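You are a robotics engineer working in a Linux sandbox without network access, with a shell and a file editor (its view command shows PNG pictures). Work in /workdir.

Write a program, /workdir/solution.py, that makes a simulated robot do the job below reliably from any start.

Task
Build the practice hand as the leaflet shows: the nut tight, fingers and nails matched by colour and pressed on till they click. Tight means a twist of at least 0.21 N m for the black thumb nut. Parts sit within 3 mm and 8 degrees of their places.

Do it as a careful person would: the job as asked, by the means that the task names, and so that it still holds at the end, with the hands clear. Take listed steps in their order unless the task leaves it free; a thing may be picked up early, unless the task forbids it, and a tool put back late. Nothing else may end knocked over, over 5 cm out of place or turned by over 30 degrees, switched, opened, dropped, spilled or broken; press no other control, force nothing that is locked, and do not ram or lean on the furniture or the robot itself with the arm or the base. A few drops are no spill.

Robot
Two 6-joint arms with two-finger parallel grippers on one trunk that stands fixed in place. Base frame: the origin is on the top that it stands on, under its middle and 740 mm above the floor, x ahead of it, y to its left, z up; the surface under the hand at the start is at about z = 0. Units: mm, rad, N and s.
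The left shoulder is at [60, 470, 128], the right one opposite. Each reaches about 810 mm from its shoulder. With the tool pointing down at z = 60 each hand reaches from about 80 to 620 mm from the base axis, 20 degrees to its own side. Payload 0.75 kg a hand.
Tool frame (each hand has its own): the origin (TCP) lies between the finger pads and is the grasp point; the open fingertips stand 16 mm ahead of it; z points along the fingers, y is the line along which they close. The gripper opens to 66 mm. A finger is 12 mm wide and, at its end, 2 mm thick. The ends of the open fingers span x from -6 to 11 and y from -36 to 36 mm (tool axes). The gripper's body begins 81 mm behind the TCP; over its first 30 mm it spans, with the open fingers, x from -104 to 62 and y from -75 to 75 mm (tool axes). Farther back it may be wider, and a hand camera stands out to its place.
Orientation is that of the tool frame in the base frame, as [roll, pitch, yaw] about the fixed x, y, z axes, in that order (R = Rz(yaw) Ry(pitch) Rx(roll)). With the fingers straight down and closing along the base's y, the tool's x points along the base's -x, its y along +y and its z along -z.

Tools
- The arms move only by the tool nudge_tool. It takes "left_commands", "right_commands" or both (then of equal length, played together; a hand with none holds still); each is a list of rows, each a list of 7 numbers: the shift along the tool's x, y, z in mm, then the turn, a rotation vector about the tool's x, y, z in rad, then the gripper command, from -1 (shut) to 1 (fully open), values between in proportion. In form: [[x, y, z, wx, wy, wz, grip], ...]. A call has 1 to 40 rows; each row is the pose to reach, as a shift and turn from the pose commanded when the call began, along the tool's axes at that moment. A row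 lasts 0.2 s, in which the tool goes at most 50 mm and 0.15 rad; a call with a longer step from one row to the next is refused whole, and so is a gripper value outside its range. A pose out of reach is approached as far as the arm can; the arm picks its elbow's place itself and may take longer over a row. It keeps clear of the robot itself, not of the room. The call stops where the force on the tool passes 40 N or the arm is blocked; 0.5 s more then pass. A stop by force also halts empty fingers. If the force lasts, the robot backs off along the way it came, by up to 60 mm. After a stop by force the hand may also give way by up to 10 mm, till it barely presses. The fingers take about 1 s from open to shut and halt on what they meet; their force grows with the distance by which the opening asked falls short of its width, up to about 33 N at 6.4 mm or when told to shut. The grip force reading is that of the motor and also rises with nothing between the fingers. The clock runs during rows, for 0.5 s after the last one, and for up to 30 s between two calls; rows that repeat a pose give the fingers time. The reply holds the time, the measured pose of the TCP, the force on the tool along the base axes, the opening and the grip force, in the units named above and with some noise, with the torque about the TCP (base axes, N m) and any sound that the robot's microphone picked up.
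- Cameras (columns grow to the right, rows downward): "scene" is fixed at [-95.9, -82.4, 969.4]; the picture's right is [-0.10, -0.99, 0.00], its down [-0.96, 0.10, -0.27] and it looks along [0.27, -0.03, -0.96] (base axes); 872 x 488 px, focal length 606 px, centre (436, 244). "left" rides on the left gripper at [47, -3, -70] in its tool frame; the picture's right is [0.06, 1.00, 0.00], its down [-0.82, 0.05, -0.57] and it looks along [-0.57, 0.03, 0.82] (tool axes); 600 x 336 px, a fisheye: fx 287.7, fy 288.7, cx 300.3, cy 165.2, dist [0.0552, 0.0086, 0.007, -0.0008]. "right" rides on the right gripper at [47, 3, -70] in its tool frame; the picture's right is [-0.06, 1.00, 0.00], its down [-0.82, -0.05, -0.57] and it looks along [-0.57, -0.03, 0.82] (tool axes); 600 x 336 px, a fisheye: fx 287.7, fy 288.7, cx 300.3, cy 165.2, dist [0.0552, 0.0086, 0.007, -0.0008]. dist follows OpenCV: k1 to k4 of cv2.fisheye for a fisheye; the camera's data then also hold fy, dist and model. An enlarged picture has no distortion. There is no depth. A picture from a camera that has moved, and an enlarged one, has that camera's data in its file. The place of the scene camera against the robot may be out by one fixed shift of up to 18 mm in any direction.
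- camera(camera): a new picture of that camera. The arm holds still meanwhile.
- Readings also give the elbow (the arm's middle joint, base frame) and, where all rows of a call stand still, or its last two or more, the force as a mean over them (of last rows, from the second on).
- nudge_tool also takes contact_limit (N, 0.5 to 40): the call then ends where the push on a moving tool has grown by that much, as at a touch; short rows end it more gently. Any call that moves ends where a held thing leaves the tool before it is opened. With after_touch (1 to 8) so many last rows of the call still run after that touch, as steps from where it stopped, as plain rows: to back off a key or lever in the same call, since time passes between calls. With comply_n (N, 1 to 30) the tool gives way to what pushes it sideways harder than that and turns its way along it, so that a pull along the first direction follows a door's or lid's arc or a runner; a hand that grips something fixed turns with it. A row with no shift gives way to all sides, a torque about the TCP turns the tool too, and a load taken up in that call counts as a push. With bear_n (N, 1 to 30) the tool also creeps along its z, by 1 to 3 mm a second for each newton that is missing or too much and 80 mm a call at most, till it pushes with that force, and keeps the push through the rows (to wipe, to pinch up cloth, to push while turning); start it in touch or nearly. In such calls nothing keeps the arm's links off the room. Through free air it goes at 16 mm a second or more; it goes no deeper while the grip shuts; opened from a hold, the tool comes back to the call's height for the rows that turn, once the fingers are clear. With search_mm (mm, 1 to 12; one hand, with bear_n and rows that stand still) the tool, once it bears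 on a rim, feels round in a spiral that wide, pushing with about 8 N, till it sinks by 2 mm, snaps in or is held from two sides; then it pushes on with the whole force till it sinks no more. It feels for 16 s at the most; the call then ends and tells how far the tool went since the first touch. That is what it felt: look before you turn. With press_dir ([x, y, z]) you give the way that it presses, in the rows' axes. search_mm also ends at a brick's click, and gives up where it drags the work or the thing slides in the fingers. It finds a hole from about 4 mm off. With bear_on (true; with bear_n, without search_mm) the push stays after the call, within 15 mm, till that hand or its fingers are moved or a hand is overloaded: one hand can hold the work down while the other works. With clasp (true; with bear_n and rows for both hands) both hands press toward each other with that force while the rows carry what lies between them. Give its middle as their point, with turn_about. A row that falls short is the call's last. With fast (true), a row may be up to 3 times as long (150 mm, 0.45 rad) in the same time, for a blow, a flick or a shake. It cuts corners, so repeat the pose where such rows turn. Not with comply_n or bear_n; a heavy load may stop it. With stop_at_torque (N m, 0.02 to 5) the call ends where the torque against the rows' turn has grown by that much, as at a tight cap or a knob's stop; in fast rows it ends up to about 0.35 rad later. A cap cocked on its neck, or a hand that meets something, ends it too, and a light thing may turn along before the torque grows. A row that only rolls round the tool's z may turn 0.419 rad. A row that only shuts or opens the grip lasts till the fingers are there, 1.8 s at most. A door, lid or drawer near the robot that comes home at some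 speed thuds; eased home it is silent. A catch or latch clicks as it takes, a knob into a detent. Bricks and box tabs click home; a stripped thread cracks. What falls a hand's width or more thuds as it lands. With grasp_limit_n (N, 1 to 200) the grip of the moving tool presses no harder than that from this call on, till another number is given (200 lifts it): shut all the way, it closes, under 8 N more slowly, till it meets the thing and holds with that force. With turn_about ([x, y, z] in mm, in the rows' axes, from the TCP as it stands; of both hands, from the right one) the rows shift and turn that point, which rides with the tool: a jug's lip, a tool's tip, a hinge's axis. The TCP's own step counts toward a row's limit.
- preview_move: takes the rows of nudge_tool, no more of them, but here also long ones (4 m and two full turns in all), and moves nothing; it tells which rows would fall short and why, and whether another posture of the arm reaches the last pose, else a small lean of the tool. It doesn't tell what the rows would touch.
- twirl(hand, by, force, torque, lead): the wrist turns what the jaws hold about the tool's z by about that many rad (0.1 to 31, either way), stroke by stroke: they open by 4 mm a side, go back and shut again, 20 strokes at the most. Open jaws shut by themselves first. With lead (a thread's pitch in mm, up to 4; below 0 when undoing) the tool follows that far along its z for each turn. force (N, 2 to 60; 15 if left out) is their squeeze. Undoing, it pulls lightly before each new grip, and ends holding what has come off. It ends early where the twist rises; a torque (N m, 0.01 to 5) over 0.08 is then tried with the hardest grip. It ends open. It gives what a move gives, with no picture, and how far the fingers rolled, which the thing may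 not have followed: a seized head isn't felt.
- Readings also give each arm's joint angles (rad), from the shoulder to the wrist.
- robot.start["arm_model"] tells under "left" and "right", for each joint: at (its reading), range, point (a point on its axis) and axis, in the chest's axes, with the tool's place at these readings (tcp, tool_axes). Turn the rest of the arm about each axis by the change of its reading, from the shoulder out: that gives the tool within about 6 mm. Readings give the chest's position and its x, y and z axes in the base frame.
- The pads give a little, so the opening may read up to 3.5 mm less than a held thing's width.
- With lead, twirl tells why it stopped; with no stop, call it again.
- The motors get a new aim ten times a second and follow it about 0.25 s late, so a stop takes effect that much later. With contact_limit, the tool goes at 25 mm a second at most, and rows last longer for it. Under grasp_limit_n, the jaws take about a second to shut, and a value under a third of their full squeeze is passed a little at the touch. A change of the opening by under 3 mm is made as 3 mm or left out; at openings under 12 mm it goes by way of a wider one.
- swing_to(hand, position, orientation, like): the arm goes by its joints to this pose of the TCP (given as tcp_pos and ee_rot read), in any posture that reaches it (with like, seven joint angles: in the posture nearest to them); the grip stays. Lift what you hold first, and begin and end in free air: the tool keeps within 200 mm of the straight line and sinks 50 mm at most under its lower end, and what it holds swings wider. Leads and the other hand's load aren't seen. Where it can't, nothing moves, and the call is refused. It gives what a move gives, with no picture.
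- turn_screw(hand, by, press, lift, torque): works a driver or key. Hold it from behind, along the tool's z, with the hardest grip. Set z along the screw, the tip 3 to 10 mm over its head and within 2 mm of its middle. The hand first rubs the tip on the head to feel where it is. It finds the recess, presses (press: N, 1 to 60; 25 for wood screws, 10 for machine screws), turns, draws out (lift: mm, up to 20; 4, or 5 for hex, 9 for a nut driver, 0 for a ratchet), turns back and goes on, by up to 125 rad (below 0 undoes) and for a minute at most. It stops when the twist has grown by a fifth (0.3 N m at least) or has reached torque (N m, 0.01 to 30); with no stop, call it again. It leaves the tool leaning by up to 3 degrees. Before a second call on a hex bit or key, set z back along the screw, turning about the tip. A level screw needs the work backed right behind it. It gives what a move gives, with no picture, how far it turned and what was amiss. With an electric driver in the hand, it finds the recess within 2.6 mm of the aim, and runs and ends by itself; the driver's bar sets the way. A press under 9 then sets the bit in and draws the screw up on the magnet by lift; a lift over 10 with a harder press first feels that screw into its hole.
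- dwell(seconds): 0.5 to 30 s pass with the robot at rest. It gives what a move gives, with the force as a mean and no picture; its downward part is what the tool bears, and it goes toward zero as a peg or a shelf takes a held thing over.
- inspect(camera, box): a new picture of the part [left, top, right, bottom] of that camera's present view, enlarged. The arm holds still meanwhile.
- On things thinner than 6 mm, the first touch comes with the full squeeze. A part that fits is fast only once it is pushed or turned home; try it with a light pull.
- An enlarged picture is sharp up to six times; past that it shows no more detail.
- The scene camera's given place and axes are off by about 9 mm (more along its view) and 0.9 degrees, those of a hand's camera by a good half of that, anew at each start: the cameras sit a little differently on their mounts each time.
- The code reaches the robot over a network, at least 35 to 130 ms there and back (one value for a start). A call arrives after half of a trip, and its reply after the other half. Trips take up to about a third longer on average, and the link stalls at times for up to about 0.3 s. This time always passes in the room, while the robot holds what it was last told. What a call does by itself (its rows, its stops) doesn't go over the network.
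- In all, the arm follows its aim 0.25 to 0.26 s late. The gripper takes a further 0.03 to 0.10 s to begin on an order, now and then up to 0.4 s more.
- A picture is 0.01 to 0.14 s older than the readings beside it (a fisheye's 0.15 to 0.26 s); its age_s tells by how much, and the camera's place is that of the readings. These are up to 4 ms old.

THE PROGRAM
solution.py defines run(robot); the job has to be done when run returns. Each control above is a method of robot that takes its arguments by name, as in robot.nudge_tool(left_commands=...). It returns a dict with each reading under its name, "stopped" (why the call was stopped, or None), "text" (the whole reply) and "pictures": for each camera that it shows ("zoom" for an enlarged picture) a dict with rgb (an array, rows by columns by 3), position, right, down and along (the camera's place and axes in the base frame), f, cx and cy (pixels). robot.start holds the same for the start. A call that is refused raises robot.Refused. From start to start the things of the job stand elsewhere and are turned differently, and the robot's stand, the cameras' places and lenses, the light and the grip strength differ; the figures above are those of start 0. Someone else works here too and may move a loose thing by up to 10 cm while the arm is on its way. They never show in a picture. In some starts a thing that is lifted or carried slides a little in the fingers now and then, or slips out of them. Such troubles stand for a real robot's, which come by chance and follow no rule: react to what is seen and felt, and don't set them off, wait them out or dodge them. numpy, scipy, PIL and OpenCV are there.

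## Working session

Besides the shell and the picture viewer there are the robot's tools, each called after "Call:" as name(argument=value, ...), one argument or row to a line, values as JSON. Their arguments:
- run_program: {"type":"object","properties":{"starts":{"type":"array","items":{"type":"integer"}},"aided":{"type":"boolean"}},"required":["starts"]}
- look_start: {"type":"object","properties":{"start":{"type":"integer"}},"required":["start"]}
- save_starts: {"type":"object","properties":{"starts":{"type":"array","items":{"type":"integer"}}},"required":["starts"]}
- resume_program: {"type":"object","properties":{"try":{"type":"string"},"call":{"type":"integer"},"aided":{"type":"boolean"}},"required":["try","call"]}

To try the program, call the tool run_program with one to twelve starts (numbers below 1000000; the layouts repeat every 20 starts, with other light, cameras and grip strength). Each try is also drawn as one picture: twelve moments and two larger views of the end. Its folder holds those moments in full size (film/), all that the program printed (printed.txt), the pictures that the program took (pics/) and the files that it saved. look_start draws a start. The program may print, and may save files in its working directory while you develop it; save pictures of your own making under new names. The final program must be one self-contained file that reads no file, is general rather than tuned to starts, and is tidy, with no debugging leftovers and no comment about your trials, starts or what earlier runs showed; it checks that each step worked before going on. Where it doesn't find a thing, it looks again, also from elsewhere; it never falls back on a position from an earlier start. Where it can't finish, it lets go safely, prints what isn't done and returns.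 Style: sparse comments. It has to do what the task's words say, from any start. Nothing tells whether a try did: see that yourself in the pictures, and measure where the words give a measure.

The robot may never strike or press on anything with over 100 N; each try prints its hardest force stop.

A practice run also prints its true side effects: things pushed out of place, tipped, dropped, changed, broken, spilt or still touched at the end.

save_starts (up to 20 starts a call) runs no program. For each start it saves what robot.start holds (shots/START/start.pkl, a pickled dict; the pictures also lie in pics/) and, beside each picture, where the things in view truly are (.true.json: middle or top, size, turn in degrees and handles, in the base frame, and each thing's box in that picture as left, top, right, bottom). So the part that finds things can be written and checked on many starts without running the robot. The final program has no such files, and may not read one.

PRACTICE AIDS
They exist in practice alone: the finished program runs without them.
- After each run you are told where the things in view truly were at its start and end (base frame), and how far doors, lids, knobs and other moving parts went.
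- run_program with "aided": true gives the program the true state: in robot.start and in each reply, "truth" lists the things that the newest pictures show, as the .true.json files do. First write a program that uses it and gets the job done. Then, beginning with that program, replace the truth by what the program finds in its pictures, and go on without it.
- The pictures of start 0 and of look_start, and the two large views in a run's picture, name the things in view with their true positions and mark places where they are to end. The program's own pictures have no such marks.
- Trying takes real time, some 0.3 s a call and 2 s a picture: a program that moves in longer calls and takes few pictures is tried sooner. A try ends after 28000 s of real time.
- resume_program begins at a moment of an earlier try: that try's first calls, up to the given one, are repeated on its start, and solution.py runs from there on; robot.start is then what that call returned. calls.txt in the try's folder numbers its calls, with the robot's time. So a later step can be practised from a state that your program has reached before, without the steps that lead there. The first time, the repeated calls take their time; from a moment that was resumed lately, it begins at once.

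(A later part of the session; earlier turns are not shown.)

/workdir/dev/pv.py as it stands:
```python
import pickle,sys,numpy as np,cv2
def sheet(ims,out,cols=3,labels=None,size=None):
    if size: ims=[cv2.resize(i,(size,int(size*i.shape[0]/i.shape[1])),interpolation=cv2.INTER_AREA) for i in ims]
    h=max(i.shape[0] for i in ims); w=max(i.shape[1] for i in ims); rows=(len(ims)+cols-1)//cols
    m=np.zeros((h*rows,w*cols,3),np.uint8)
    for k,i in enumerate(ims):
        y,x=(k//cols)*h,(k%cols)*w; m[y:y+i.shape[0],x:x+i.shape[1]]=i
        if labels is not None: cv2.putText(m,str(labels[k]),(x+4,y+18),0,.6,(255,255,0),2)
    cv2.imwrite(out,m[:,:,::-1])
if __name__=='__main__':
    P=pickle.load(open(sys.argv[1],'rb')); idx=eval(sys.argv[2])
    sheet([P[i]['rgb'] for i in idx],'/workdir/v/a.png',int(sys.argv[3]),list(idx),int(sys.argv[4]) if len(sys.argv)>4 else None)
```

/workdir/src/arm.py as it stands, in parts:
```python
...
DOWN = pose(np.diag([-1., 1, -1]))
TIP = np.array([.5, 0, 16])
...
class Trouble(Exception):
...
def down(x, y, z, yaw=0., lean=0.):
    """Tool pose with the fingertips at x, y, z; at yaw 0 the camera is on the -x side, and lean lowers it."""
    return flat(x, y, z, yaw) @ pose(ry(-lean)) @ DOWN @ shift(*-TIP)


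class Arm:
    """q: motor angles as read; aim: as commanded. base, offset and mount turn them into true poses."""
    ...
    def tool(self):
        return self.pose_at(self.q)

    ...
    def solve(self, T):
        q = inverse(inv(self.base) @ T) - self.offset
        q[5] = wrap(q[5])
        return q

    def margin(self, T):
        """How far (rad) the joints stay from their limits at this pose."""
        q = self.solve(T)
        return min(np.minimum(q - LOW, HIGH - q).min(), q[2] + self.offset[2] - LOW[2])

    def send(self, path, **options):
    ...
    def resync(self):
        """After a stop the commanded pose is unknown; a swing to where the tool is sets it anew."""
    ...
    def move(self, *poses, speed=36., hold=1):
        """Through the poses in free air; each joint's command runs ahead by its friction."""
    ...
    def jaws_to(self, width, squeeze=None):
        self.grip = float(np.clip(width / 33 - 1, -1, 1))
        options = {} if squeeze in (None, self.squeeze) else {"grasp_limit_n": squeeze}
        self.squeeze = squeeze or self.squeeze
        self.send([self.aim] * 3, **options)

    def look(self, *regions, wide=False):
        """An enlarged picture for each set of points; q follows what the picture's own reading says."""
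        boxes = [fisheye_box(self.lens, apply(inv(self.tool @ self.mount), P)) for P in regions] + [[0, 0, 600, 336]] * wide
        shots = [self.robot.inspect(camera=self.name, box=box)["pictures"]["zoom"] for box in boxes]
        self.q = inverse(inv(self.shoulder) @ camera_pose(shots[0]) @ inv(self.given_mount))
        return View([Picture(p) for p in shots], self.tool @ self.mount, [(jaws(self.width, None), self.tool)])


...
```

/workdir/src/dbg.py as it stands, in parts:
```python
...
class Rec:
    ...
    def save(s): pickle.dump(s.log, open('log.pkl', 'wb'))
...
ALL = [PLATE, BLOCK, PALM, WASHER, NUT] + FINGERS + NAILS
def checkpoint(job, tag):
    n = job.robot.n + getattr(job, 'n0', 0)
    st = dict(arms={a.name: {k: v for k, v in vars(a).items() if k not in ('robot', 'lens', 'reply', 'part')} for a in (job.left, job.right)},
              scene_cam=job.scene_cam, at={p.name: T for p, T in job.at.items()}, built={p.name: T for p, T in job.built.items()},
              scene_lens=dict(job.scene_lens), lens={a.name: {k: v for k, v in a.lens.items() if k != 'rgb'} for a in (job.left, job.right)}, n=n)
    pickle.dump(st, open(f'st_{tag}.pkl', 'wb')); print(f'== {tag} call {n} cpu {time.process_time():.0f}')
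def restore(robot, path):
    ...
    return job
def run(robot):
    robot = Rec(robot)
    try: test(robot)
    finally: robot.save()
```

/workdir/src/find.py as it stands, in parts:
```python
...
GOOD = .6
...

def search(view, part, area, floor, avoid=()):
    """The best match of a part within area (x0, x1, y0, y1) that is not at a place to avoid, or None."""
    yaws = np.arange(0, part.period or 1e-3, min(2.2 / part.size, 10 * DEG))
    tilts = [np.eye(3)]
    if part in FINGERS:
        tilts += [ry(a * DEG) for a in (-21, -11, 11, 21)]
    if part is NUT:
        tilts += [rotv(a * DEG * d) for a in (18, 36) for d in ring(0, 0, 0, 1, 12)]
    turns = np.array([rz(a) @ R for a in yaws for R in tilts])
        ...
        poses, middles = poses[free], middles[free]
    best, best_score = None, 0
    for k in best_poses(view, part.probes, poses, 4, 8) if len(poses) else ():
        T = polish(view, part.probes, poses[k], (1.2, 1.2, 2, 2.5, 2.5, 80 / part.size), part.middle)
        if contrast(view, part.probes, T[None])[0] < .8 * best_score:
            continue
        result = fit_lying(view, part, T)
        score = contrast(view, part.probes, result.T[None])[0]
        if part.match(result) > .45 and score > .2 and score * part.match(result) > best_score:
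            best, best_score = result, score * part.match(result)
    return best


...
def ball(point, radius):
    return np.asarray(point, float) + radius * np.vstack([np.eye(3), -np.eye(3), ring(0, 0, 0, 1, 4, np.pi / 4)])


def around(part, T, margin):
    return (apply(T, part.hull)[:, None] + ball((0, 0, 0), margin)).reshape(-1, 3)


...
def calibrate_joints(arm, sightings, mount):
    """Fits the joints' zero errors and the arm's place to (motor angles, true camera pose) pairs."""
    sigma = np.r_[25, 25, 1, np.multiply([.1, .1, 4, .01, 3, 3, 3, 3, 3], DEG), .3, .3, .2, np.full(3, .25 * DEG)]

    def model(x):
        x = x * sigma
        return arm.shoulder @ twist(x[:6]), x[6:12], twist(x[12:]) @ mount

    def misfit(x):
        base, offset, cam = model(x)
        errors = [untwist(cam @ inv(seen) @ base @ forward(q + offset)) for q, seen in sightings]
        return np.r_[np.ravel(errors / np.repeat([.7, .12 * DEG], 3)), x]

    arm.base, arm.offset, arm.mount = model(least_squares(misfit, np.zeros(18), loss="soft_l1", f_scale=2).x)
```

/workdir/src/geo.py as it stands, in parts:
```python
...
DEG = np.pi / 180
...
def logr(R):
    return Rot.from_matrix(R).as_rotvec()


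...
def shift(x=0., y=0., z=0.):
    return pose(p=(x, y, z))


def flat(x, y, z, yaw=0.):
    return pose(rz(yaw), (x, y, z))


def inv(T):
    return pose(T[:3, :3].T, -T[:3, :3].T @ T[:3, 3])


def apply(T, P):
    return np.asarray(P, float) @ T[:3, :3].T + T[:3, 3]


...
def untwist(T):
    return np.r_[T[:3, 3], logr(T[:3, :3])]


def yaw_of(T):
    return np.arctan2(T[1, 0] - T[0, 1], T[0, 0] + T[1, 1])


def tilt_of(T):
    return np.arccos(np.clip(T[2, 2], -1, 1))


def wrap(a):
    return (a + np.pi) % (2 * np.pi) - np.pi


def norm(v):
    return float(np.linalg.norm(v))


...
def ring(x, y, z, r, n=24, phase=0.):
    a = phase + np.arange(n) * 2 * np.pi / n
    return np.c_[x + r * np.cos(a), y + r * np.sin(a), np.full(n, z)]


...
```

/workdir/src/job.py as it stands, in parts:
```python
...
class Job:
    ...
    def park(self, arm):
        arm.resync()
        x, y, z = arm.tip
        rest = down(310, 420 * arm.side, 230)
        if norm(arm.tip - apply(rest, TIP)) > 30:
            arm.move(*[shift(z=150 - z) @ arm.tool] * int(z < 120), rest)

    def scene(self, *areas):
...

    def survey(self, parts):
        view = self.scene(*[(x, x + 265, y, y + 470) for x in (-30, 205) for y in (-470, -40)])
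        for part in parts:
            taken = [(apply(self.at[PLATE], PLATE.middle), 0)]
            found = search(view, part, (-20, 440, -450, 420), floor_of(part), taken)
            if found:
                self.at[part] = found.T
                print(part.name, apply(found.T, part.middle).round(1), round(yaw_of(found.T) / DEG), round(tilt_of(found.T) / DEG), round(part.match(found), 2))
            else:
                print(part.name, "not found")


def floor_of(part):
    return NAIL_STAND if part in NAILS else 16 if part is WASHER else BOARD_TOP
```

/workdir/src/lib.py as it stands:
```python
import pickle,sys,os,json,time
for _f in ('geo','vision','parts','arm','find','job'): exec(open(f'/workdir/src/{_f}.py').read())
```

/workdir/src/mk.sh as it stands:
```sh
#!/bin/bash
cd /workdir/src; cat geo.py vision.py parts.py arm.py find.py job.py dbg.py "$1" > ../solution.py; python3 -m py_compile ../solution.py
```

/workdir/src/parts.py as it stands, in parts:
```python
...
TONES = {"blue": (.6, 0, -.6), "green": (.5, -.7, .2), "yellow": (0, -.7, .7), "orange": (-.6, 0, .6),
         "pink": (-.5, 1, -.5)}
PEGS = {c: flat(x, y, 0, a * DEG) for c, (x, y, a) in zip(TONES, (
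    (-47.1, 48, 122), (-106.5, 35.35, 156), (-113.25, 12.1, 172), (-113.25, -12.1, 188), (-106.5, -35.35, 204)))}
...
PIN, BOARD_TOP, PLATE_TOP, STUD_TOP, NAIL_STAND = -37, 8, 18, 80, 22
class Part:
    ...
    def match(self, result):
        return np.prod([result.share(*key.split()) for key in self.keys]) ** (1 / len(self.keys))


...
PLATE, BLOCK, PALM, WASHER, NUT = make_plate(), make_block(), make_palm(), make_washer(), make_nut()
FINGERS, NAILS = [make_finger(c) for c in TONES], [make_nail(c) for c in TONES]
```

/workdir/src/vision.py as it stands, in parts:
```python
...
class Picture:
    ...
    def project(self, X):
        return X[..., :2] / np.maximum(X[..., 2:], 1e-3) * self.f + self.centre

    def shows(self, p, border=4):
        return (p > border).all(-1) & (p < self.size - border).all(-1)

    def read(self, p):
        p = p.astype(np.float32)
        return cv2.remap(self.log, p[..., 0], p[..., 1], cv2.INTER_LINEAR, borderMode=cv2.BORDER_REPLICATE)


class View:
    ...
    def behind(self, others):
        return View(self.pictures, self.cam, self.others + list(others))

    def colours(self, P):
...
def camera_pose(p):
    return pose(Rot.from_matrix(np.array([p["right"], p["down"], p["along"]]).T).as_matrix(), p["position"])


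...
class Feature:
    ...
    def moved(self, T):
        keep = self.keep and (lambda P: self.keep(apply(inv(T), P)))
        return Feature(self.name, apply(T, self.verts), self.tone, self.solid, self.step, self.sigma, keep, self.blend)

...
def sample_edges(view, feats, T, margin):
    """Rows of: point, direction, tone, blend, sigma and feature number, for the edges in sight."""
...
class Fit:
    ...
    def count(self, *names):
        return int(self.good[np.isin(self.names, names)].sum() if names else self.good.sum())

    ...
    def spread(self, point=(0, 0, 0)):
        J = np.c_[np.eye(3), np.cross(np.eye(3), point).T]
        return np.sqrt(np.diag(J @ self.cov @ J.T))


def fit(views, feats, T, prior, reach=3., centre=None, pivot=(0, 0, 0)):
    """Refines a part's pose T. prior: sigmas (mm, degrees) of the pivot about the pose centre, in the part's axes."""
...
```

Call:
run_program(
  starts=[9],
)

```text
start 9: the program ran to its end; ended at 76 s after 35 calls; force stops 0; side effects: none; picture: runs/008_start9/film.png
truly, at the start (base frame, mm): black trainer plate middle [231.0, -41.0, 44.0], turned -90.0 degrees; pink wrist block middle [110.0, 251.0, 18.0], turned -155.0 degrees; practice palm middle [275.0, 179.0, 19.0], turned -90.0 degrees; wrist washer middle [233.0, 94.0, 17.0], turned -90.0 degrees; black thumb nut middle [163.0, 93.0, 16.0], turned -90.0 degrees; practice thumb middle [287.0, -198.0, 16.0], turned 58.0 degrees; index finger middle [131.0, -207.0, 16.0], turned 24.0 degrees; middle finger middle [340.0, -211.0, 16.0], turned 8.0 degrees; ring finger middle [183.0, -209.0, 16.0], turned -8.0 degrees; little finger middle [235.0, -200.0, 16.0], turned -24.0 degrees; blue false nail middle [185.0,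 -304.0, 22.0], turned 58.0 degrees; green false nail middle [339.0, -302.0, 22.0], turned 24.0 degrees; yellow false nail middle [235.0, -302.0, 22.0], turned 8.0 degrees; orange false nail middle [288.0, -301.0, 22.0], turned -8.0 degrees; pink false nail middle [133.0, -304.0, 22.0], turned -24.0 degrees; teal face towel middle [375.0, 419.0, 22.0], its own corners [[468.0, 492.0, 5.0], [379.0, 391.0, 3.0], [439.0, 387.0, 14.0], [277.0, 532.0, 3.0]], 24% lying open
truly, at the end (base frame, mm): black trainer plate middle [231.0, -41.0, 44.0], turned -90.0 degrees; pink wrist block middle [110.0, 251.0, 18.0], turned -155.0 degrees; practice palm middle [275.0, 179.0, 19.0], turned -90.0 degrees; wrist washer middle [233.0, 94.0, 17.0], turned -90.0 degrees; black thumb nut middle [163.0, 93.0, 16.0], turned -90.0 degrees; practice thumb middle [287.0, -198.0, 16.0], turned 58.0 degrees; index finger middle [131.0, -207.0, 16.0], turned 24.0 degrees; middle finger middle [340.0, -211.0, 16.0], turned 8.0 degrees; ring finger middle [183.0, -209.0, 16.0], turned -8.0 degrees; little finger middle [235.0, -200.0, 16.0], turned -24.0 degrees; blue false nail middle [185.0, -304.0, 22.0], turned 58.0 degrees; green false nail middle [339.0, -302.0, 22.0], turned 24.0 degrees; yellow false nail middle [235.0, -302.0, 22.0], turned 8.0 degrees; orange false nail middle [288.0, -301.0, 22.0], turned -8.0 degrees; pink false nail middle [133.0, -304.0, 22.0], turned -24.0 degrees; teal face towel middle [375.0, 419.0, 22.0], its own corners [[468.0, 492.0, 5.0], [379.0, 391.0, 3.0], [439.0, 387.0, 14.0], [277.0, 532.0, 3.0]], 24% lying open
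plate [313.81 -27.79   0.  ] 1.2966600810248663
right 4 off [ 0.   -0.11 -0.68  1.46 -0.45 -1.95] base [1.35 3.71 0.21 0.02 0.03 0.59] mount [-4.06 -1.22 -5.43  0.66 -0.17  0.46]
   worst [1.28 1.93 1.06 0.12 0.17 0.14]
left 4 off [-0.    0.61 -0.41  4.59  1.75  2.81] base [-3.87  6.95  0.77  0.01 -0.04 -0.89] mount [-1.05 -5.05 -7.75  0.29  0.29 -0.37]
   worst [2.21 1.11 1.66 0.14 0.08 0.12]
pink block [103.8 261.6  16.5] 116 0 1.0
palm [268.  190.8  21.2] 1 0 0.99
washer [231.  106.6  11.7] 14 0 1.0
thumb nut [159.1 104.   15.7] 31 0 0.83
blue finger [ 286.7 -186.9   19.7] -89 0 0.87
green finger [ 131.8 -198.8   17.2] -89 0 0.84
yellow finger [ 339.5 -198.3   18.1] -89 0 1.0
orange finger [ 183.3 -198.8   19.1] -89 0 0.96
pink finger [ 235.4 -189.2   18. ] -89 0 1.0
blue nail [ 186.5 -291.6   22.6] -88 0 0.94
green nail [ 342.2 -287.5   24.1] -88 0 0.94
yellow nail [ 342.8 -287.8   23.1] -84 7 0.98
orange nail [ 288.1 -287.4   29.8] -88 0 0.97
pink nail [ 133.1 -291.3   28.8] -88 0 0.97
== cal call 35 cpu 10
```

View /workdir/runs/008_start9/film.png

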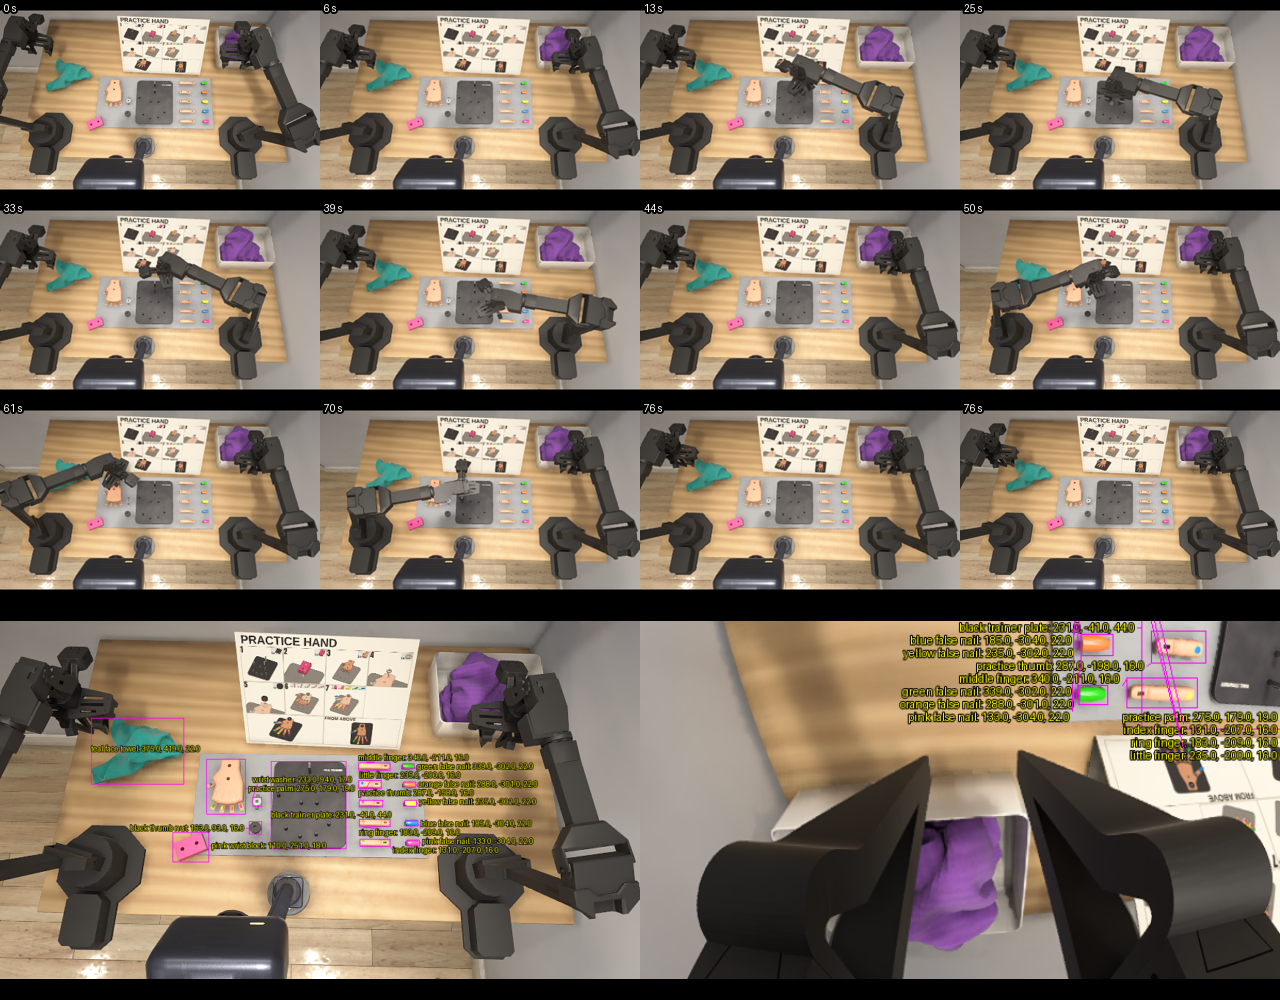

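```bash
cd /workdir/dev; cat > lf.py <<'E'
exec(open('../src/lib.py').read())
from pv import sheet
np.set_printoptions(precision=0,suppress=True,linewidth=200)
ims=[]
for s in range(20):
    r=pickle.load(open(f'../shots/{s}/start.pkl','rb')); p=r['pictures']['scene']; C=camera_pose(p)
    th={t['name']:t for t in json.load(open(f'../shots/{s}/pics/000_scene.true.json'))['things']}
    xs,ys=np.meshgrid(np.arange(700,-60,-3.),np.arange(600,-600,-3.),indexing='ij'); pic=Picture(p)
    q=pic.project(apply(inv(C),np.stack([xs,ys,xs*0],-1))).astype(np.float32); im=cv2.remap(p['rgb'],q[...,0],q[...,1],1)
    for x in (400,500): im[int((700-x)/3),::4]=(255,0,0)
    for y in (100,-300): im[::4,int((600-y)/3)]=(255,0,0)
    ims.append(im)
    if s==9:
        k=872/640
        ray=lambda u,v:C[:3,:3]@np.r_[(np.array([u,v])*k-pic.centre)/pic.f,1]
        at=lambda u,v,z:C[:3,3]+ray(u,v)*(z-C[2,3])/ray(u,v)[2]
        a,b=at(245,121,3),at(400,128,3); print(a,b,norm(a-b))
        for z in range(180,300,20): a,b=at(235,11,z),at(420,17,z); print(a,b,norm(a-b))
sheet(ims,'../v/a.png',4,list(range(20)))
E
python3 lf.py
```

```text
[406. 158.   3.] [ 401. -276.    3.] 433.67098109159434
[630. 174. 180.] [ 629. -299.  180.] 473.25498940774816
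[613. 168. 200.] [ 613. -294.  200.] 462.4265947296163
[597. 163. 220.] [ 596. -289.  220.] 451.5982000514845
[580. 157. 240.] [ 579. -283.  240.] 440.7698053733529
[563. 152. 260.] [ 563. -278.  260.] 429.94141069522107
[547. 146. 280.] [ 546. -273.  280.] 419.11301601708925
```

View /workdir/v/a.png

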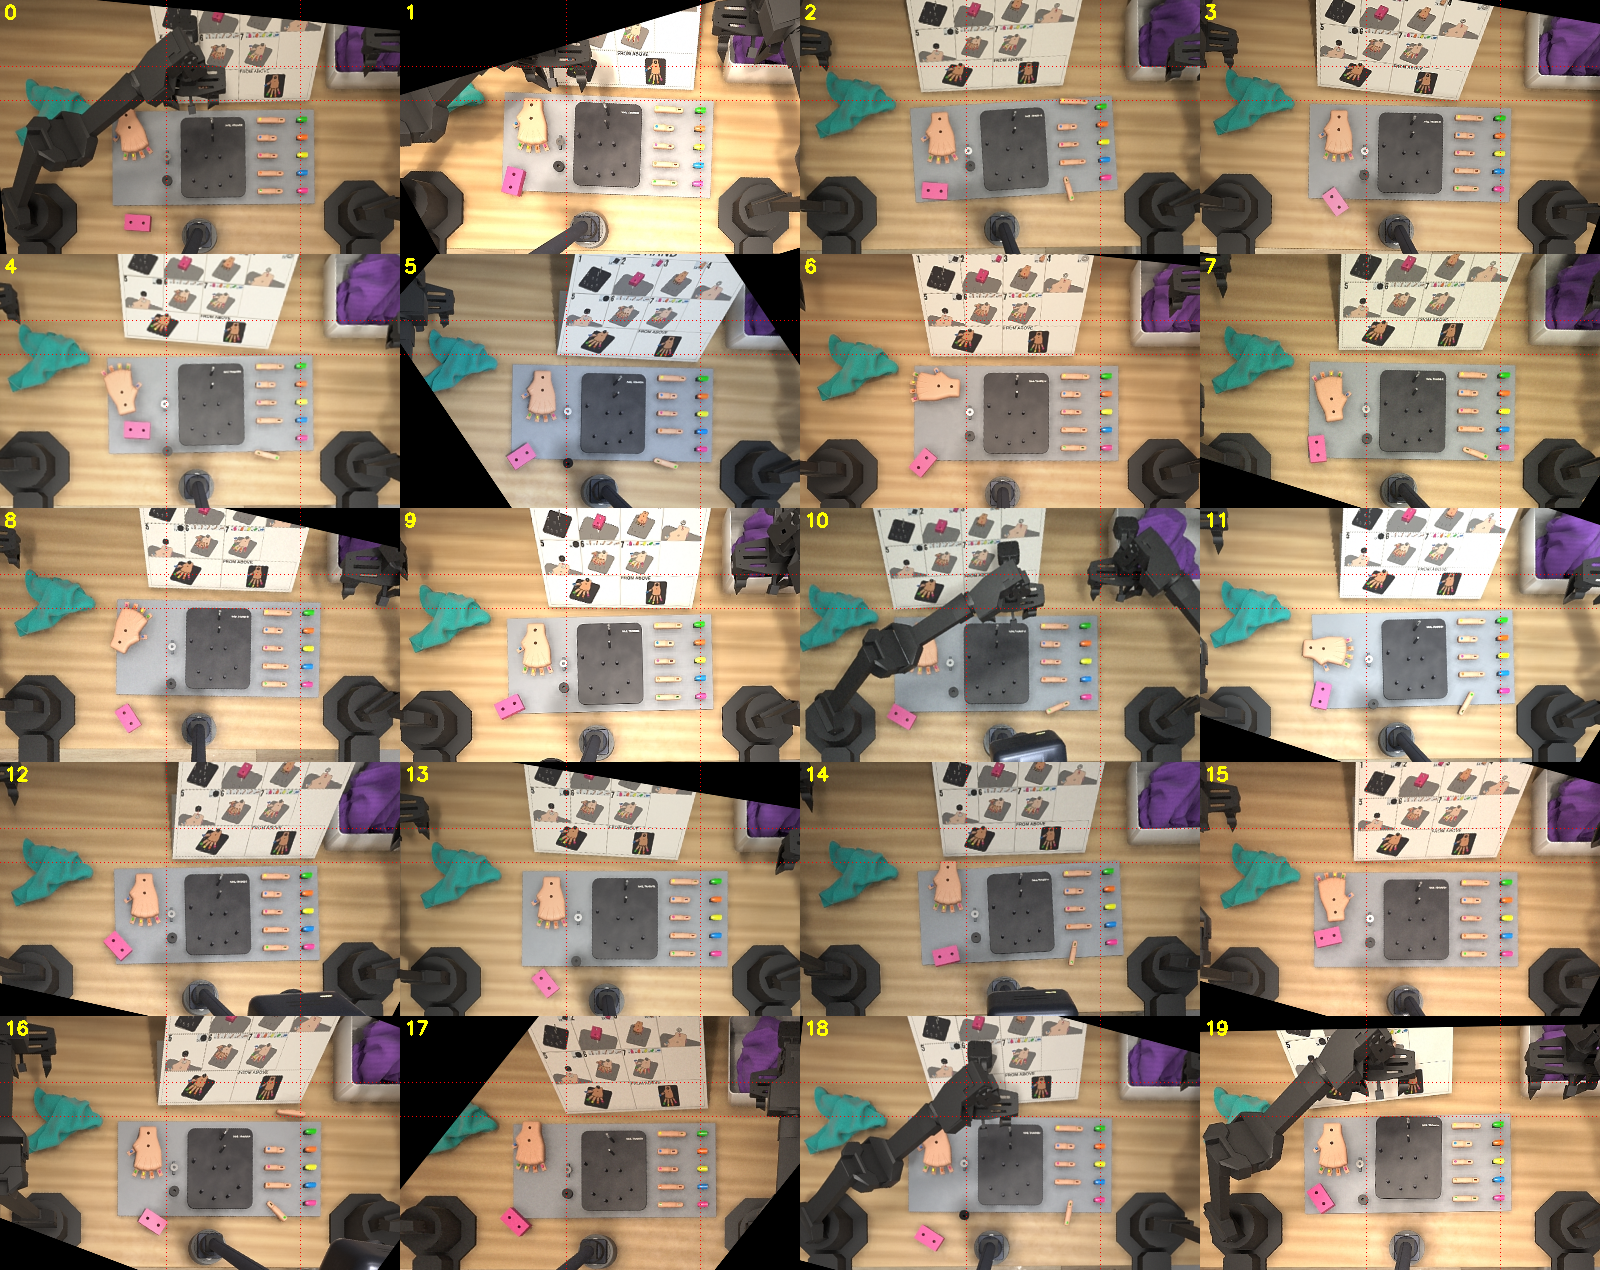

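```bash
cd /workdir/src; python3 - <<'E'
s=open('find.py').read()
s=s.replace(".3, .3, .2, np.full(3, .25 * DEG)]",".1, .1, .1, np.full(3, .2 * DEG)]")
s=s.replace('''        if part.match(result) > .45 and score > .2 and score * part.match(result) > best_score:''','''        if part.match(result) > .45 and score > .2 and score * part.match(result) > best_score \\
                and (part not in NAILS or colour_at(view, apply(result.T, ring(5, 0, 4, 4, 12))) == part.colour):''')
s=s.replace('''def search(view, part''','''def colour_at(view, P):
    rgb = np.exp(view.colours(P)) - 12
    rgb = rgb[np.isfinite(rgb[:, 0])]
    hue = np.angle((rgb @ np.exp(2j * np.pi / 3 * np.arange(3))).sum())
    return min(HUES, key=lambda c: abs(wrap(HUES[c] * DEG - hue)))


def search(view, part''')
open('find.py','w').write(s)
s=open('parts.py').read()
s=s.replace('PEGS = {','HUES = dict(zip(TONES, (208, 105, 60, 22, 330)))\nPEGS = {',1)
open('parts.py','w').write(s)
s=open('job.py').read()
i=s.index('    def survey(')
s=s[:i]+'''    def survey(self, parts):
        for arm in (self.left, self.right):
            self.park(arm)
        view = self.scene(*[(x, x + 265, y, y + 470) for x in (-30, 205) for y in (-470, -40)])
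        for part in parts:
            found = search(view, part, (-20, 440, -450, 420), floor_of(part), self.in_use(part))
            if found:
                self.at[part] = found.T

    def in_use(self, part):
        """Places where a look-alike of the part is already fitted."""
        kind = FINGERS if part in FINGERS else ()
        return [(apply(self.at[PLATE] @ T, p.middle), 15) for p, T in self.built.items() if p in kind and p is not part]

    def things(self, *apart):
        loose = [(p.features, T) for p, T in self.at.items() if p not in self.built and p not in apart]
        return loose + [(p.features, self.at[PLATE] @ T) for p, T in self.built.items() if p not in apart]

    def assembly(self):
        return [f.moved(T) for p, T in self.built.items() for f in p.features]

    # ------------------------------------------------------------ moving

    def room(self, arm, T, width, *apart):
        """Clearance of the gripper at T: 1 is ample, 0 is touching."""
        tips = [(x, s * (width / 2 + y), z) for s in (-1, 1) for x, y, z in JAW_POINTS]
        P = apply(T, np.vstack([tips, BODY_POINTS]))
        x, y, z = apply(arm.shoulder @ inv(arm.base), P).T
        gap = np.min([(395 + .66 * z - x) / 1.2, np.hypot(x, y) - np.where(z < 30, 55, 35),
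                      np.hypot(x - 60, np.abs(y) - 470) - np.where(z < 35, 125, 80)], axis=0)
        gap[len(tips):] = np.minimum(gap[len(tips):], P[len(tips):, 2] - BOARD_TOP)
        for feats, U in self.things(*apart):
            local = apply(inv(U), P)
            for f in feats:
                if f.solid:
                    gap = np.minimum(gap, (local @ f.planes[:, :3].T + f.planes[:, 3]).max(1))
        return min(gap[:len(tips)].min() / 4, gap[len(tips):].min() / 20, 1)

    def travel(self, arm, T, height):
        """Up, across with the fingertips at least at height, and down to T."""
        a, b = arm.tip, apply(T, TIP)
        if norm((a - b)[:2]) < 15 and norm(logr(arm.tool[:3, :3].T @ T[:3, :3])) < .25:
            return arm.move(T)
        if a[2] < height - 3:
            arm.move(shift(z=height - a[2]) @ arm.tool, hold=0)
        arm.resync()
        return arm.move(*[shift(z=height - b[2]) @ T] * int(b[2] < height - 3), T)

    # ------------------------------------------------------------ picking up

    def choose_grip(self, arm, part, grips, opening):
        def worth(option):
            grip, goal, cost = option
            T = self.at[part] @ grip
            reach = min(arm.margin(U) for U in (T, shift(z=60) @ T, goal @ grip, shift(z=45) @ goal @ grip))
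            return min(reach / .12, self.room(arm, T, opening, part)) - cost - .3 * tilt_of(T @ DOWN)
        return max(grips(self.at[part]), key=worth)[:2]

    def pick(self, arm, part, grips, width, opening, squeeze=200):
        """Takes the part up; gives its pose in the tool's frame and the goal that goes with the grip."""
        arm.jaws_to(opening, squeeze)
        for attempt in range(5):
            grip, goal = self.choose_grip(arm, part, grips, opening)
            self.travel(arm, shift(z=60) @ self.at[part] @ grip, 110)
            expected = self.at[part]
            x, y, _ = apply(expected, part.middle)
            view = arm.look(around(part, expected, 14))
            found = search(view, part, (x - part.size - 10, x + part.size + 10, y - part.size - 10, y + part.size + 10),
                           floor_of(part), self.in_use(part))
            if not found or part.match(found) < GOOD:
                continue
            self.at[part] = found.T
            grip, goal = self.choose_grip(arm, part, grips, opening)
            self.travel(arm, self.at[part] @ grip @ shift(z=-14), 70)
            view = arm.look(around(part, found.T, 3))
            found = refind(view, part.features, found.T, (1.5, 1.5, 1.5, .4, .4, 1.5), part.middle, part.match)
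            if part.match(found) < GOOD:
                continue
            self.at[part] = found.T
            arm.move(found.T @ grip, speed=8)
            arm.settle(found.T @ grip, within=.5)
            held = inv(arm.tool) @ found.T
            arm.jaws_to(0)
            print('gripped', part.name, arm.width, arm.reply[arm.name + '_grasp_force'], untwist(inv(grip @ held)) / np.repeat([1, DEG], 3))
            arm.move(shift(z=20) @ arm.tool, speed=10)
            held = self.in_hand(arm, part, held, (1.5, 1.5, 1.5, 3, 3, 3))
            return held, goal
        raise Trouble(f"the {part.name} could not be picked up")

    def in_hand(self, arm, part, held, sigma, view=None):
        view = view or arm.look(around(part, arm.tool @ held, 4))
        found = refind(view, part.features, arm.tool @ held, sigma, apply(inv(held), TIP), part.match)
        return inv(arm.tool) @ found.T

    # ------------------------------------------------------------ putting on

    def sight(self, arm, part, held, spot):
        """Measures both the held part and the assembly; gives the part's pose in the tool's frame."""
        view = arm.look(around(part, arm.tool @ held, 4), ball(apply(self.at[PLATE], spot), 55), wide=True)
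        held = self.in_hand(arm, part, held, (1, 1, 1, 2, 2, 2), view)
        found = refind(view.behind([(part.features, arm.tool @ held)]), self.assembly(), self.at[PLATE],
                       (2, 2, 1.5, .4, .4, .6), spot)
        self.at[PLATE] = found.T
        return held


def floor_of(part):
    return NAIL_STAND if part in NAILS else 16 if part is WASHER else BOARD_TOP


JAW_POINTS = [(x + k * dx, y + k * dy, 16 - 10 * k) for x, dx in ((-5, -3.6), (0, 0), (6, 1.7)) for y, dy in ((0, 1), (1.6, 4.5))
              for k in (0, .5, 1, 2, 3)] + [(x, 42, -32) for x in (-25, 24)]
BODY_POINTS = [(x, s * y, z) for s in (-1, 1) for x, y, z in
               ((-40, 75, -81), (30, 75, -81), (-104, 25, -81), (-104, 25, -125), (-70, 25, -81), (66, 22, -58), (70, 22, -100))]


'''
open('job.py','w').write(s)
s=open('dbg.py').read()
s=s.replace("def run(robot):",'''VIEWS = [0]
def show(view, things, tag):
    ims = []
    for pic in view.pictures[:3]:
        im = np.ascontiguousarray(np.clip(np.exp(pic.log) - 12, 0, 255).astype(np.uint8))
        for feats, T in things:
            S = sample_edges(view, feats, T, .4); p = pic.project(apply(inv(view.cam) @ T, S[:, :3]))
            for q in p[pic.shows(p, 0)]: cv2.circle(im, (int(q[0] * 16), int(q[1] * 16)), 16, (0, 255, 255), -1, cv2.LINE_AA, 4)
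        ims.append(im)
    VIEWS[0] += 1; os.makedirs('ov', exist_ok=True)
    cv2.imwrite(f'ov/{VIEWS[0]:03d}_{tag.replace(" ", "_")}.jpg', np.hstack(ims)[:, :, ::-1]); return VIEWS[0]
def u6(T): return untwist(T) / np.repeat([1, DEG], 3)
def note(*a): print(*a, file=open('notes.txt', 'a'))
_refind, _search = refind, search
def refind(view, feats, T, sigma, pivot=(0, 0, 0), *a, **k):
    r = _refind(view, feats, T, sigma, pivot, *a, **k)
    name = next((p.name for p in ALL if p.features is feats), 'asm'); n = show(view, [(feats, r.T)], name)
    note(f'  ov{n} {name} d', u6(inv(T @ shift(*pivot)) @ r.T @ shift(*pivot)), 'sd', r.spread(pivot), np.sqrt(np.diag(r.cov))[3:] / DEG, {str(x): f'{r.count(x)}/{(r.names == x).sum()}' for x in dict.fromkeys(r.names)})
    return r
def search(view, part, *a, **k):
    r = _search(view, part, *a, **k)
    n = show(view, [(part.features, r.T)] if r else [], part.name) if view.pictures[0].size[0] == 600 else '-'
    note(f'  ov{n} search {part.name}', r and (apply(r.T, part.middle), round(yaw_of(r.T) / DEG, 1), round(tilt_of(r.T) / DEG, 1), round(part.match(r), 2)))
    return r
_settle = Arm.settle
def settle(s, T, point=TIP, **k):
    n, e0 = s.robot.n, apply(s.tool, point) - apply(T, point); ok = _settle(s, T, point, **k)
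    note('  settle', ok, s.robot.n - n, e0, apply(s.tool, point) - apply(T, point), logr(s.tool[:3, :3] @ T[:3, :3].T) / DEG, 'slack', (s.slack * 1000).round().astype(int).tolist()); return ok
Arm.settle = settle
def run(robot):''')
open('dbg.py','w').write(s)
E
cat > t_blk.py <<'E'
def test(robot):
    job = restore(robot, '/workdir/runs/008_start9/st_cal.pkl'); arm = job.left
    job.survey(NAILS)
    def grips(T):
        for flip in (0, np.pi):
            goal = job.at[PLATE] @ BLOCK.home @ flat(0,0,0,flip)
            yield flat(0,0,0,flip) @ down(0,0,8,np.pi,-25*DEG), goal, 0
            yield flat(0,0,0,flip) @ down(0,0,8,0,25*DEG), goal, .3
    held, goal = job.pick(arm, BLOCK, grips, 46, 66)
    home = inv(job.at[PLATE]) @ goal
    at = lambda z: job.at[PLATE] @ shift(z=z) @ home @ inv(held)
    job.travel(arm, at(75), 100)
    held = job.sight(arm, BLOCK, held, (0,0,60))
    arm.move(at(65), speed=6)
    held = job.sight(arm, BLOCK, held, (0,0,60))
    point = apply(held @ inv(home), (0,0,18))
    arm.settle(at(64), point)
    checkpoint(job, 'hover'); pickle.dump((held, home), open('held.pkl','wb'))
    for z in (61,58,55,50,46,43,40,36,30,20,10,3,0,-3):
        arm.move(at(z), speed=5)
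        print(z, u6(inv(job.at[PLATE]) @ arm.tool @ held @ inv(home)), arm.force)
        if z in (55,36,-3): held = job.sight(arm, BLOCK, held, (0,0,60))
    arm.jaws_to(60)
    arm.move(shift(z=70) @ arm.tool)
    view = arm.look(around(BLOCK, goal, 20))
    r = refind(view, BLOCK.features, job.at[PLATE] @ home, (2,2,2,1,1,2))
    job.built[BLOCK] = inv(job.at[PLATE]) @ r.T
    checkpoint(job, 'block')
E
./mk.sh t_blk.py
```

```text
(no output)
```

Call:
resume_program(
  try="008_start9",
  call=35,
)

```text
start 9: the program ran to its end; ended at 135 s after 59 calls; force stops 0; side effects: none; picture: runs/009_start9/film.png
truly, at the start (base frame, mm): black trainer plate middle [231.0, -41.0, 44.0], turned -90.0 degrees; pink wrist block middle [110.0, 251.0, 18.0], turned -155.0 degrees; practice palm middle [275.0, 179.0, 19.0], turned -90.0 degrees; wrist washer middle [233.0, 94.0, 17.0], turned -90.0 degrees; black thumb nut middle [163.0, 93.0, 16.0], turned -90.0 degrees; practice thumb middle [287.0, -198.0, 16.0], turned 58.0 degrees; index finger middle [131.0, -207.0, 16.0], turned 24.0 degrees; middle finger middle [340.0, -211.0, 16.0], turned 8.0 degrees; ring finger middle [183.0, -209.0, 16.0], turned -8.0 degrees; little finger middle [235.0, -200.0, 16.0], turned -24.0 degrees; blue false nail middle [185.0, -304.0, 22.0], turned 58.0 degrees; green false nail middle [339.0, -302.0, 22.0], turned 24.0 degrees; yellow false nail middle [235.0, -302.0, 22.0], turned 8.0 degrees; orange false nail middle [288.0, -301.0, 22.0], turned -8.0 degrees; pink false nail middle [133.0, -304.0, 22.0], turned -24.0 degrees; teal face towel middle [375.0, 419.0, 22.0], its own corners [[468.0, 492.0, 5.0], [379.0, 391.0, 3.0], [439.0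, 387.0, 14.0], [277.0, 532.0, 3.0]], 24% lying open
truly, at the end (base frame, mm): black trainer plate middle [231.0, -41.0, 44.0], turned -90.0 degrees; pink wrist block middle [298.0, -40.0, 28.0], turned 90.0 degrees; practice palm middle [275.0, 179.0, 19.0], turned -90.0 degrees; wrist washer middle [233.0, 94.0, 17.0], turned -90.0 degrees; black thumb nut middle [163.0, 93.0, 16.0], turned -90.0 degrees; practice thumb middle [287.0, -198.0, 16.0], turned 58.0 degrees; index finger middle [131.0, -207.0, 16.0], turned 24.0 degrees; middle finger middle [340.0, -210.0, 16.0], turned 8.0 degrees; ring finger middle [183.0, -209.0, 16.0], turned -8.0 degrees; little finger middle [235.0, -200.0, 16.0], turned -24.0 degrees; blue false nail middle [185.0, -304.0, 22.0], turned 58.0 degrees; green false nail middle [339.0, -302.0, 22.0], turned 24.0 degrees; yellow false nail middle [235.0, -302.0, 22.0], turned 8.0 degrees; orange false nail middle [288.0, -301.0, 22.0], turned -8.0 degrees; pink false nail middle [133.0, -304.0, 22.0], turned -24.0 degrees; hand parts board middle [234.0, -41.0, 11.0], turned -90.0 degrees
gripped pink block 45.0 33.3 [ 0.03  0.09  0.24 -0.16  0.14  0.1 ]
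== hover call 68 cpu 2
61 [ 0.56 -0.97 59.94 -0.34 -0.18 -0.39] [  7.2 -22.5   0.8]
58 [ 0.11 -0.57 60.21 -0.45 -0.22  0.22] [ 5.4 -9.8 -1.6]
55 [-0.46 -0.25 59.93 -0.39 -0.1   0.13] [ 1.3 -7.6 -0.2]
50 [ 0.99 -1.25 54.49 -0.97 -0.27  0.14] [-2.3  6.6  0.1]
46 [ 0.09 -1.34 50.83 -0.47 -0.27 -0.19] [-0.3  4.5  1.6]
43 [-0.2  -0.46 42.76 -0.4   0.02  0.12] [ 1.  -4.2  5.2]
40 [-0.33  0.4  38.06  0.28  0.1  -0.38] [-5.5 15.8 -1. ]
36 [ 0.13 -0.91 35.14 -0.01  0.07 -0.12] [-1.2  0.3  3.8]
30 [ 0.46 -0.79 29.21 -0.05 -0.17  0.1 ] [ 1.5 -4.2  5.8]
20 [ 0.45 -0.75 17.42 -0.09 -0.27 -0.19] [ 1.  -3.7  4.8]
10 [-0.34 -0.15  9.06 -0.24 -0.05  0.08] [-0.2 -4.8  4.4]
3 [-0.35  0.35  1.09  0.14 -0.06 -0.  ] [ 1.  -7.   7.4]
0 [ 0.55  0.1   0.69  0.05 -0.24 -0.07] [ 0.1 -7.6 10.2]
-3 [ 0.55  0.1   0.59  0.05 -0.24 -0.07] [-1.2 -1.5 11.6]
== block call 94 cpu 3
```

```bash
cd /workdir/runs/009_start9; cat notes.txt; cat > /workdir/dev/ov.py <<'E'
import sys,glob,cv2,numpy as np
sys.path.insert(0,'/workdir/dev'); from pv import sheet
ims=[];lab=[]
for a in sys.argv[2].split(','):
    n,*k=a.split(':'); f=glob.glob(f'{sys.argv[1]}/ov/{int(n):03d}_*')[0]; im=cv2.imread(f)[:,:,::-1]
    for j in (map(int,k) if k else range(im.shape[1]//600)): ims.append(im[:,600*j:600*j+600]); lab.append(f'{n}:{j}')
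sheet(ims,'/workdir/v/a.png',int(sys.argv[3]) if len(sys.argv)>3 else 3,lab,int(sys.argv[4]) if len(sys.argv)>4 else 450)
E
python3 /workdir/dev/ov.py . 1,2,3,6:0,7:1:2
```

```text
  ov- search blue nail (array([ 186.43, -291.54,   22.72]), np.float64(-88.2), np.float64(0.1), np.float64(0.94))
  ov- search green nail (array([ 342.98, -287.88,   22.41]), np.float64(-88.0), np.float64(0.1), np.float64(0.94))
  ov- search yellow nail (array([ 235.42, -288.07,   32.12]), np.float64(-88.2), np.float64(0.0), np.float64(0.93))
  ov- search orange nail (array([ 288.34, -287.53,   29.16]), np.float64(-87.9), np.float64(0.1), np.float64(0.97))
  ov- search pink nail (array([ 132.97, -291.18,   29.16]), np.float64(-88.2), np.float64(0.0), np.float64(0.98))
  ov1 search pink block (array([104.18, 260.78,  18.14]), np.float64(115.7), np.float64(0.4), np.float64(0.95))
  ov2 pink block d [-0.12  0.63 -0.68 -0.18 -0.03 -0.01] sd [0.03 0.04 0.07] [0.26 0.19 0.06] {'edge': '118/119', 'hole': '55/56'}
  settle True 1 [-0.72  0.18  0.64] [-0.12 -0.    0.24] [-0.06 -0.21  0.1 ] slack [[-1, -34, -14, -3, 0, 0], [4, -1, 4, 4, 9, 5]]
  ov3 pink block d [-0.49  0.11  0.07  0.05 -0.17  0.13] sd [0.03 0.05 0.07] [0.3  0.19 0.06] {'edge': '106/119', 'hole': '54/56'}
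  ov4 pink block d [-0.02  0.06  0.1   0.32 -0.1  -0.03] sd [0.03 0.05 0.07] [0.3  0.2  0.06] {'edge': '106/119', 'hole': '49/56'}
  ov5 asm d [-3.67  0.17 -0.88 -0.25 -0.01 -0.03] sd [0.17 0.22 0.26] [0.12 0.1  0.06] {'edge': '95/95', 'post': '82/82', 'top': '32/48'}
  ov6 pink block d [ 0.02 -0.01  0.04 -0.03 -0.33 -0.01] sd [0.03 0.05 0.07] [0.3  0.21 0.06] {'edge': '103/119', 'hole': '47/56'}
  ov7 asm d [ 0.11  0.09  0.07 -0.03  0.01 -0.03] sd [0.15 0.2  0.22] [0.12 0.09 0.06] {'edge': '95/95', 'top': '37/58', 'post': '84/84'}
  settle False 10 [ 3.39  1.61 -1.03] [-0.87  1.98 -1.27] [0.38 0.26 0.38] slack [[-4, -65, -6, 3, -14, -4], [4, -47, 3, 10, -6, 1]]
  ov8 pink block d [0.01 0.01 0.04 0.08 0.01 0.  ] sd [0.03 0.05 0.07] [0.3  0.2  0.06] {'edge': '102/119', 'hole': '51/56'}
  ov9 asm d [-0.19  0.09  0.1   0.01  0.01  0.01] sd [0.15 0.21 0.21] [0.12 0.09 0.06] {'edge': '96/96', 'top': '33/48', 'post': '79/79'}
  ov10 pink block d [ 0.01  0.04  0.15  0.24 -0.12  0.05] sd [0.03 0.05 0.08] [0.34 0.23 0.06] {'edge': '110/119', 'hole': '28/56'}
  ov11 asm d [-0.03  0.01 -0.23 -0.06 -0.03 -0.01] sd [0.12 0.15 0.16] [0.09 0.07 0.05] {'edge': '91/91', 'post': '97/104', 'top': '44/67'}
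  ov12 pink block d [-0.01 -0.07  0.2  -0.88  0.17  0.01] sd [0.04 0.06 0.08] [0.46 0.26 0.07] {'edge': '111/119', 'hole': '16/56'}
  ov13 asm d [-0.38 -0.11 -0.11  0.04 -0.04 -0.03] sd [0.08 0.14 0.1 ] [0.07 0.04 0.05] {'edge': '105/105', 'post': '109/135', 'top': '43/64'}
  ov14 pink block d [ 1.39  0.71  2.23 -0.14 -0.41  0.07] sd [0.09 0.15 0.14] [0.5  0.38 0.07] {'edge': '119/119', 'hole': '19/56'}
```

View /workdir/v/a.png

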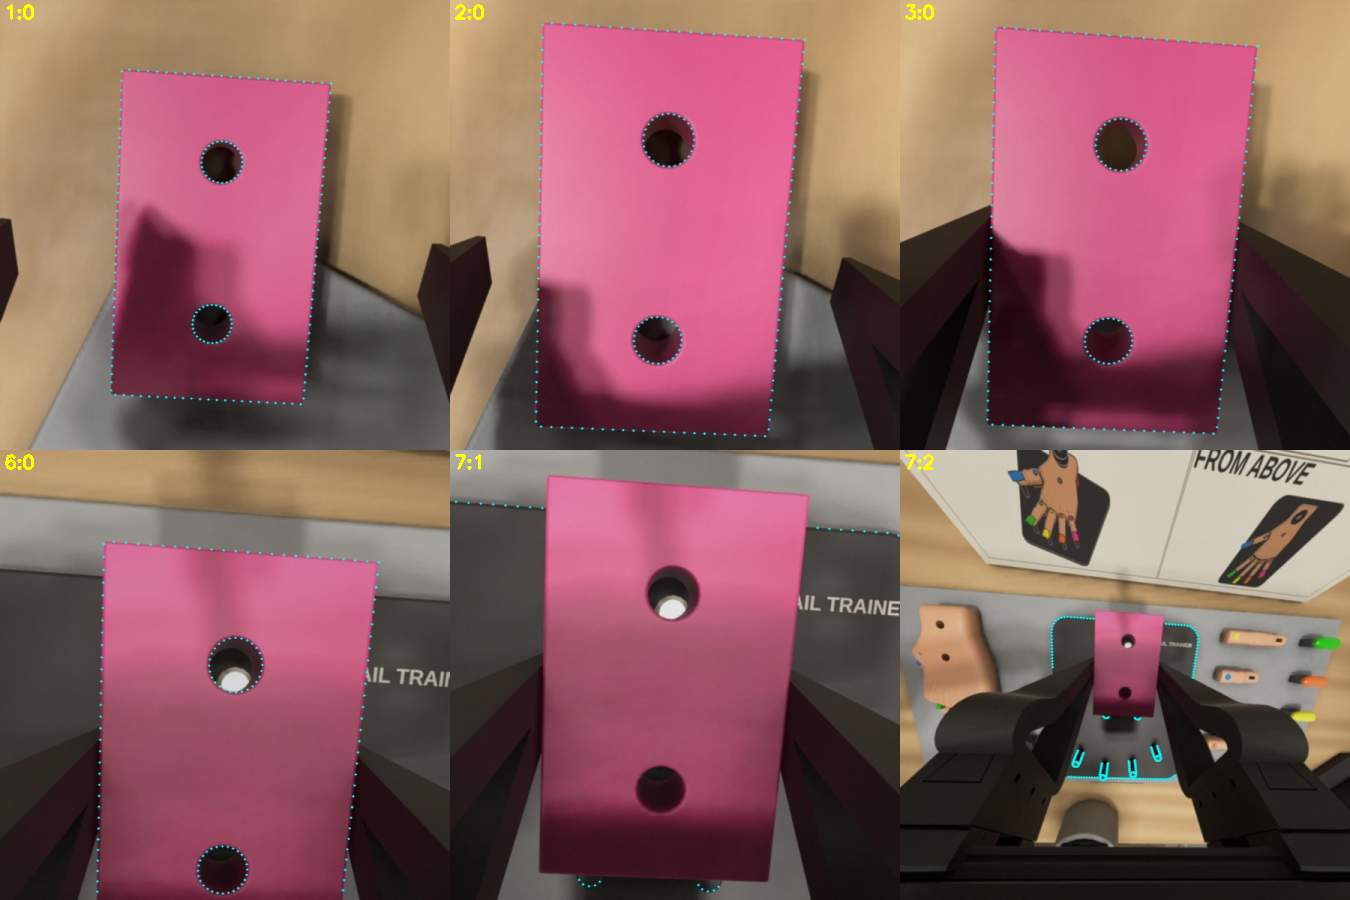

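```bash
cd /workdir/src; cat > t_id.py <<'E'
def test(robot):
    job = restore(robot, '/workdir/runs/008_start9/st_cal.pkl'); arm = job.right
    arm.move(job.at[PLATE] @ down(-110,-20,130)); arm.move(job.at[PLATE] @ down(-110,-20,100))
    D = []; q0 = arm.aim.copy()
    amp = np.array([8,30,20,10,20,12])/1000
    ks = list(range(0,11))+list(range(9,-11,-1))+list(range(-9,1))
    for j in range(6):
        for k in ks:
            a = q0.copy(); a[j] += amp[j]*k/10
            arm.send([a,a]); row=[j, *(a-q0), *(arm.q-q0), *arm.force, *arm.torque]
            if k%5==0:
                v = arm.look(around(PLATE, job.at[PLATE], 0)); r = fit([v], PLATE.features, job.at[PLATE], (5,5,5,1,1,1), 3, pivot=PLATE.middle)
                true = job.at[PLATE] @ inv(r.T) @ arm.tool
                row += [*(arm.q-q0), *(arm.solve(true)-q0)]
            else: row += [np.nan]*12
            D.append(row)
    np.save('D.npy', np.array(D))
E
./mk.sh t_id.py; cat ../dev/plot.py
```

```text
import numpy as np,cv2
def plot(panels,out='/workdir/v/a.png',w=1400,h=170):
    im=np.full((h*len(panels),w,3),255,np.uint8); cols=[(200,0,0),(0,140,0),(0,0,220),(0,140,200),(160,0,160),(90,90,90)]
    for k,(name,ys) in enumerate(panels):
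        lo=min(np.nanmin(y) for y in ys); hi=max(np.nanmax(y) for y in ys)+1e-9
        f=lambda v:int(k*h+h-8-(v-lo)/(hi-lo)*(h-24))
        cv2.line(im,(0,k*h),(w,k*h),(0,0,0))
        if lo<0<hi: cv2.line(im,(0,f(0)),(w,f(0)),(200,200,200))
        for y,c in zip(ys,cols):
            P=np.array([[int(10+i*(w-20)/(len(y)-1)),f(v)] for i,v in enumerate(y)]); cv2.polylines(im,[P],False,c,1,cv2.LINE_AA)
            for p in P: cv2.circle(im,tuple(int(a) for a in p),2,c,-1)
        cv2.putText(im,f'{name} [{lo:.1f},{hi:.1f}]',(4,k*h+14),0,.5,(0,0,0),1)
    cv2.imwrite(out,im)
```

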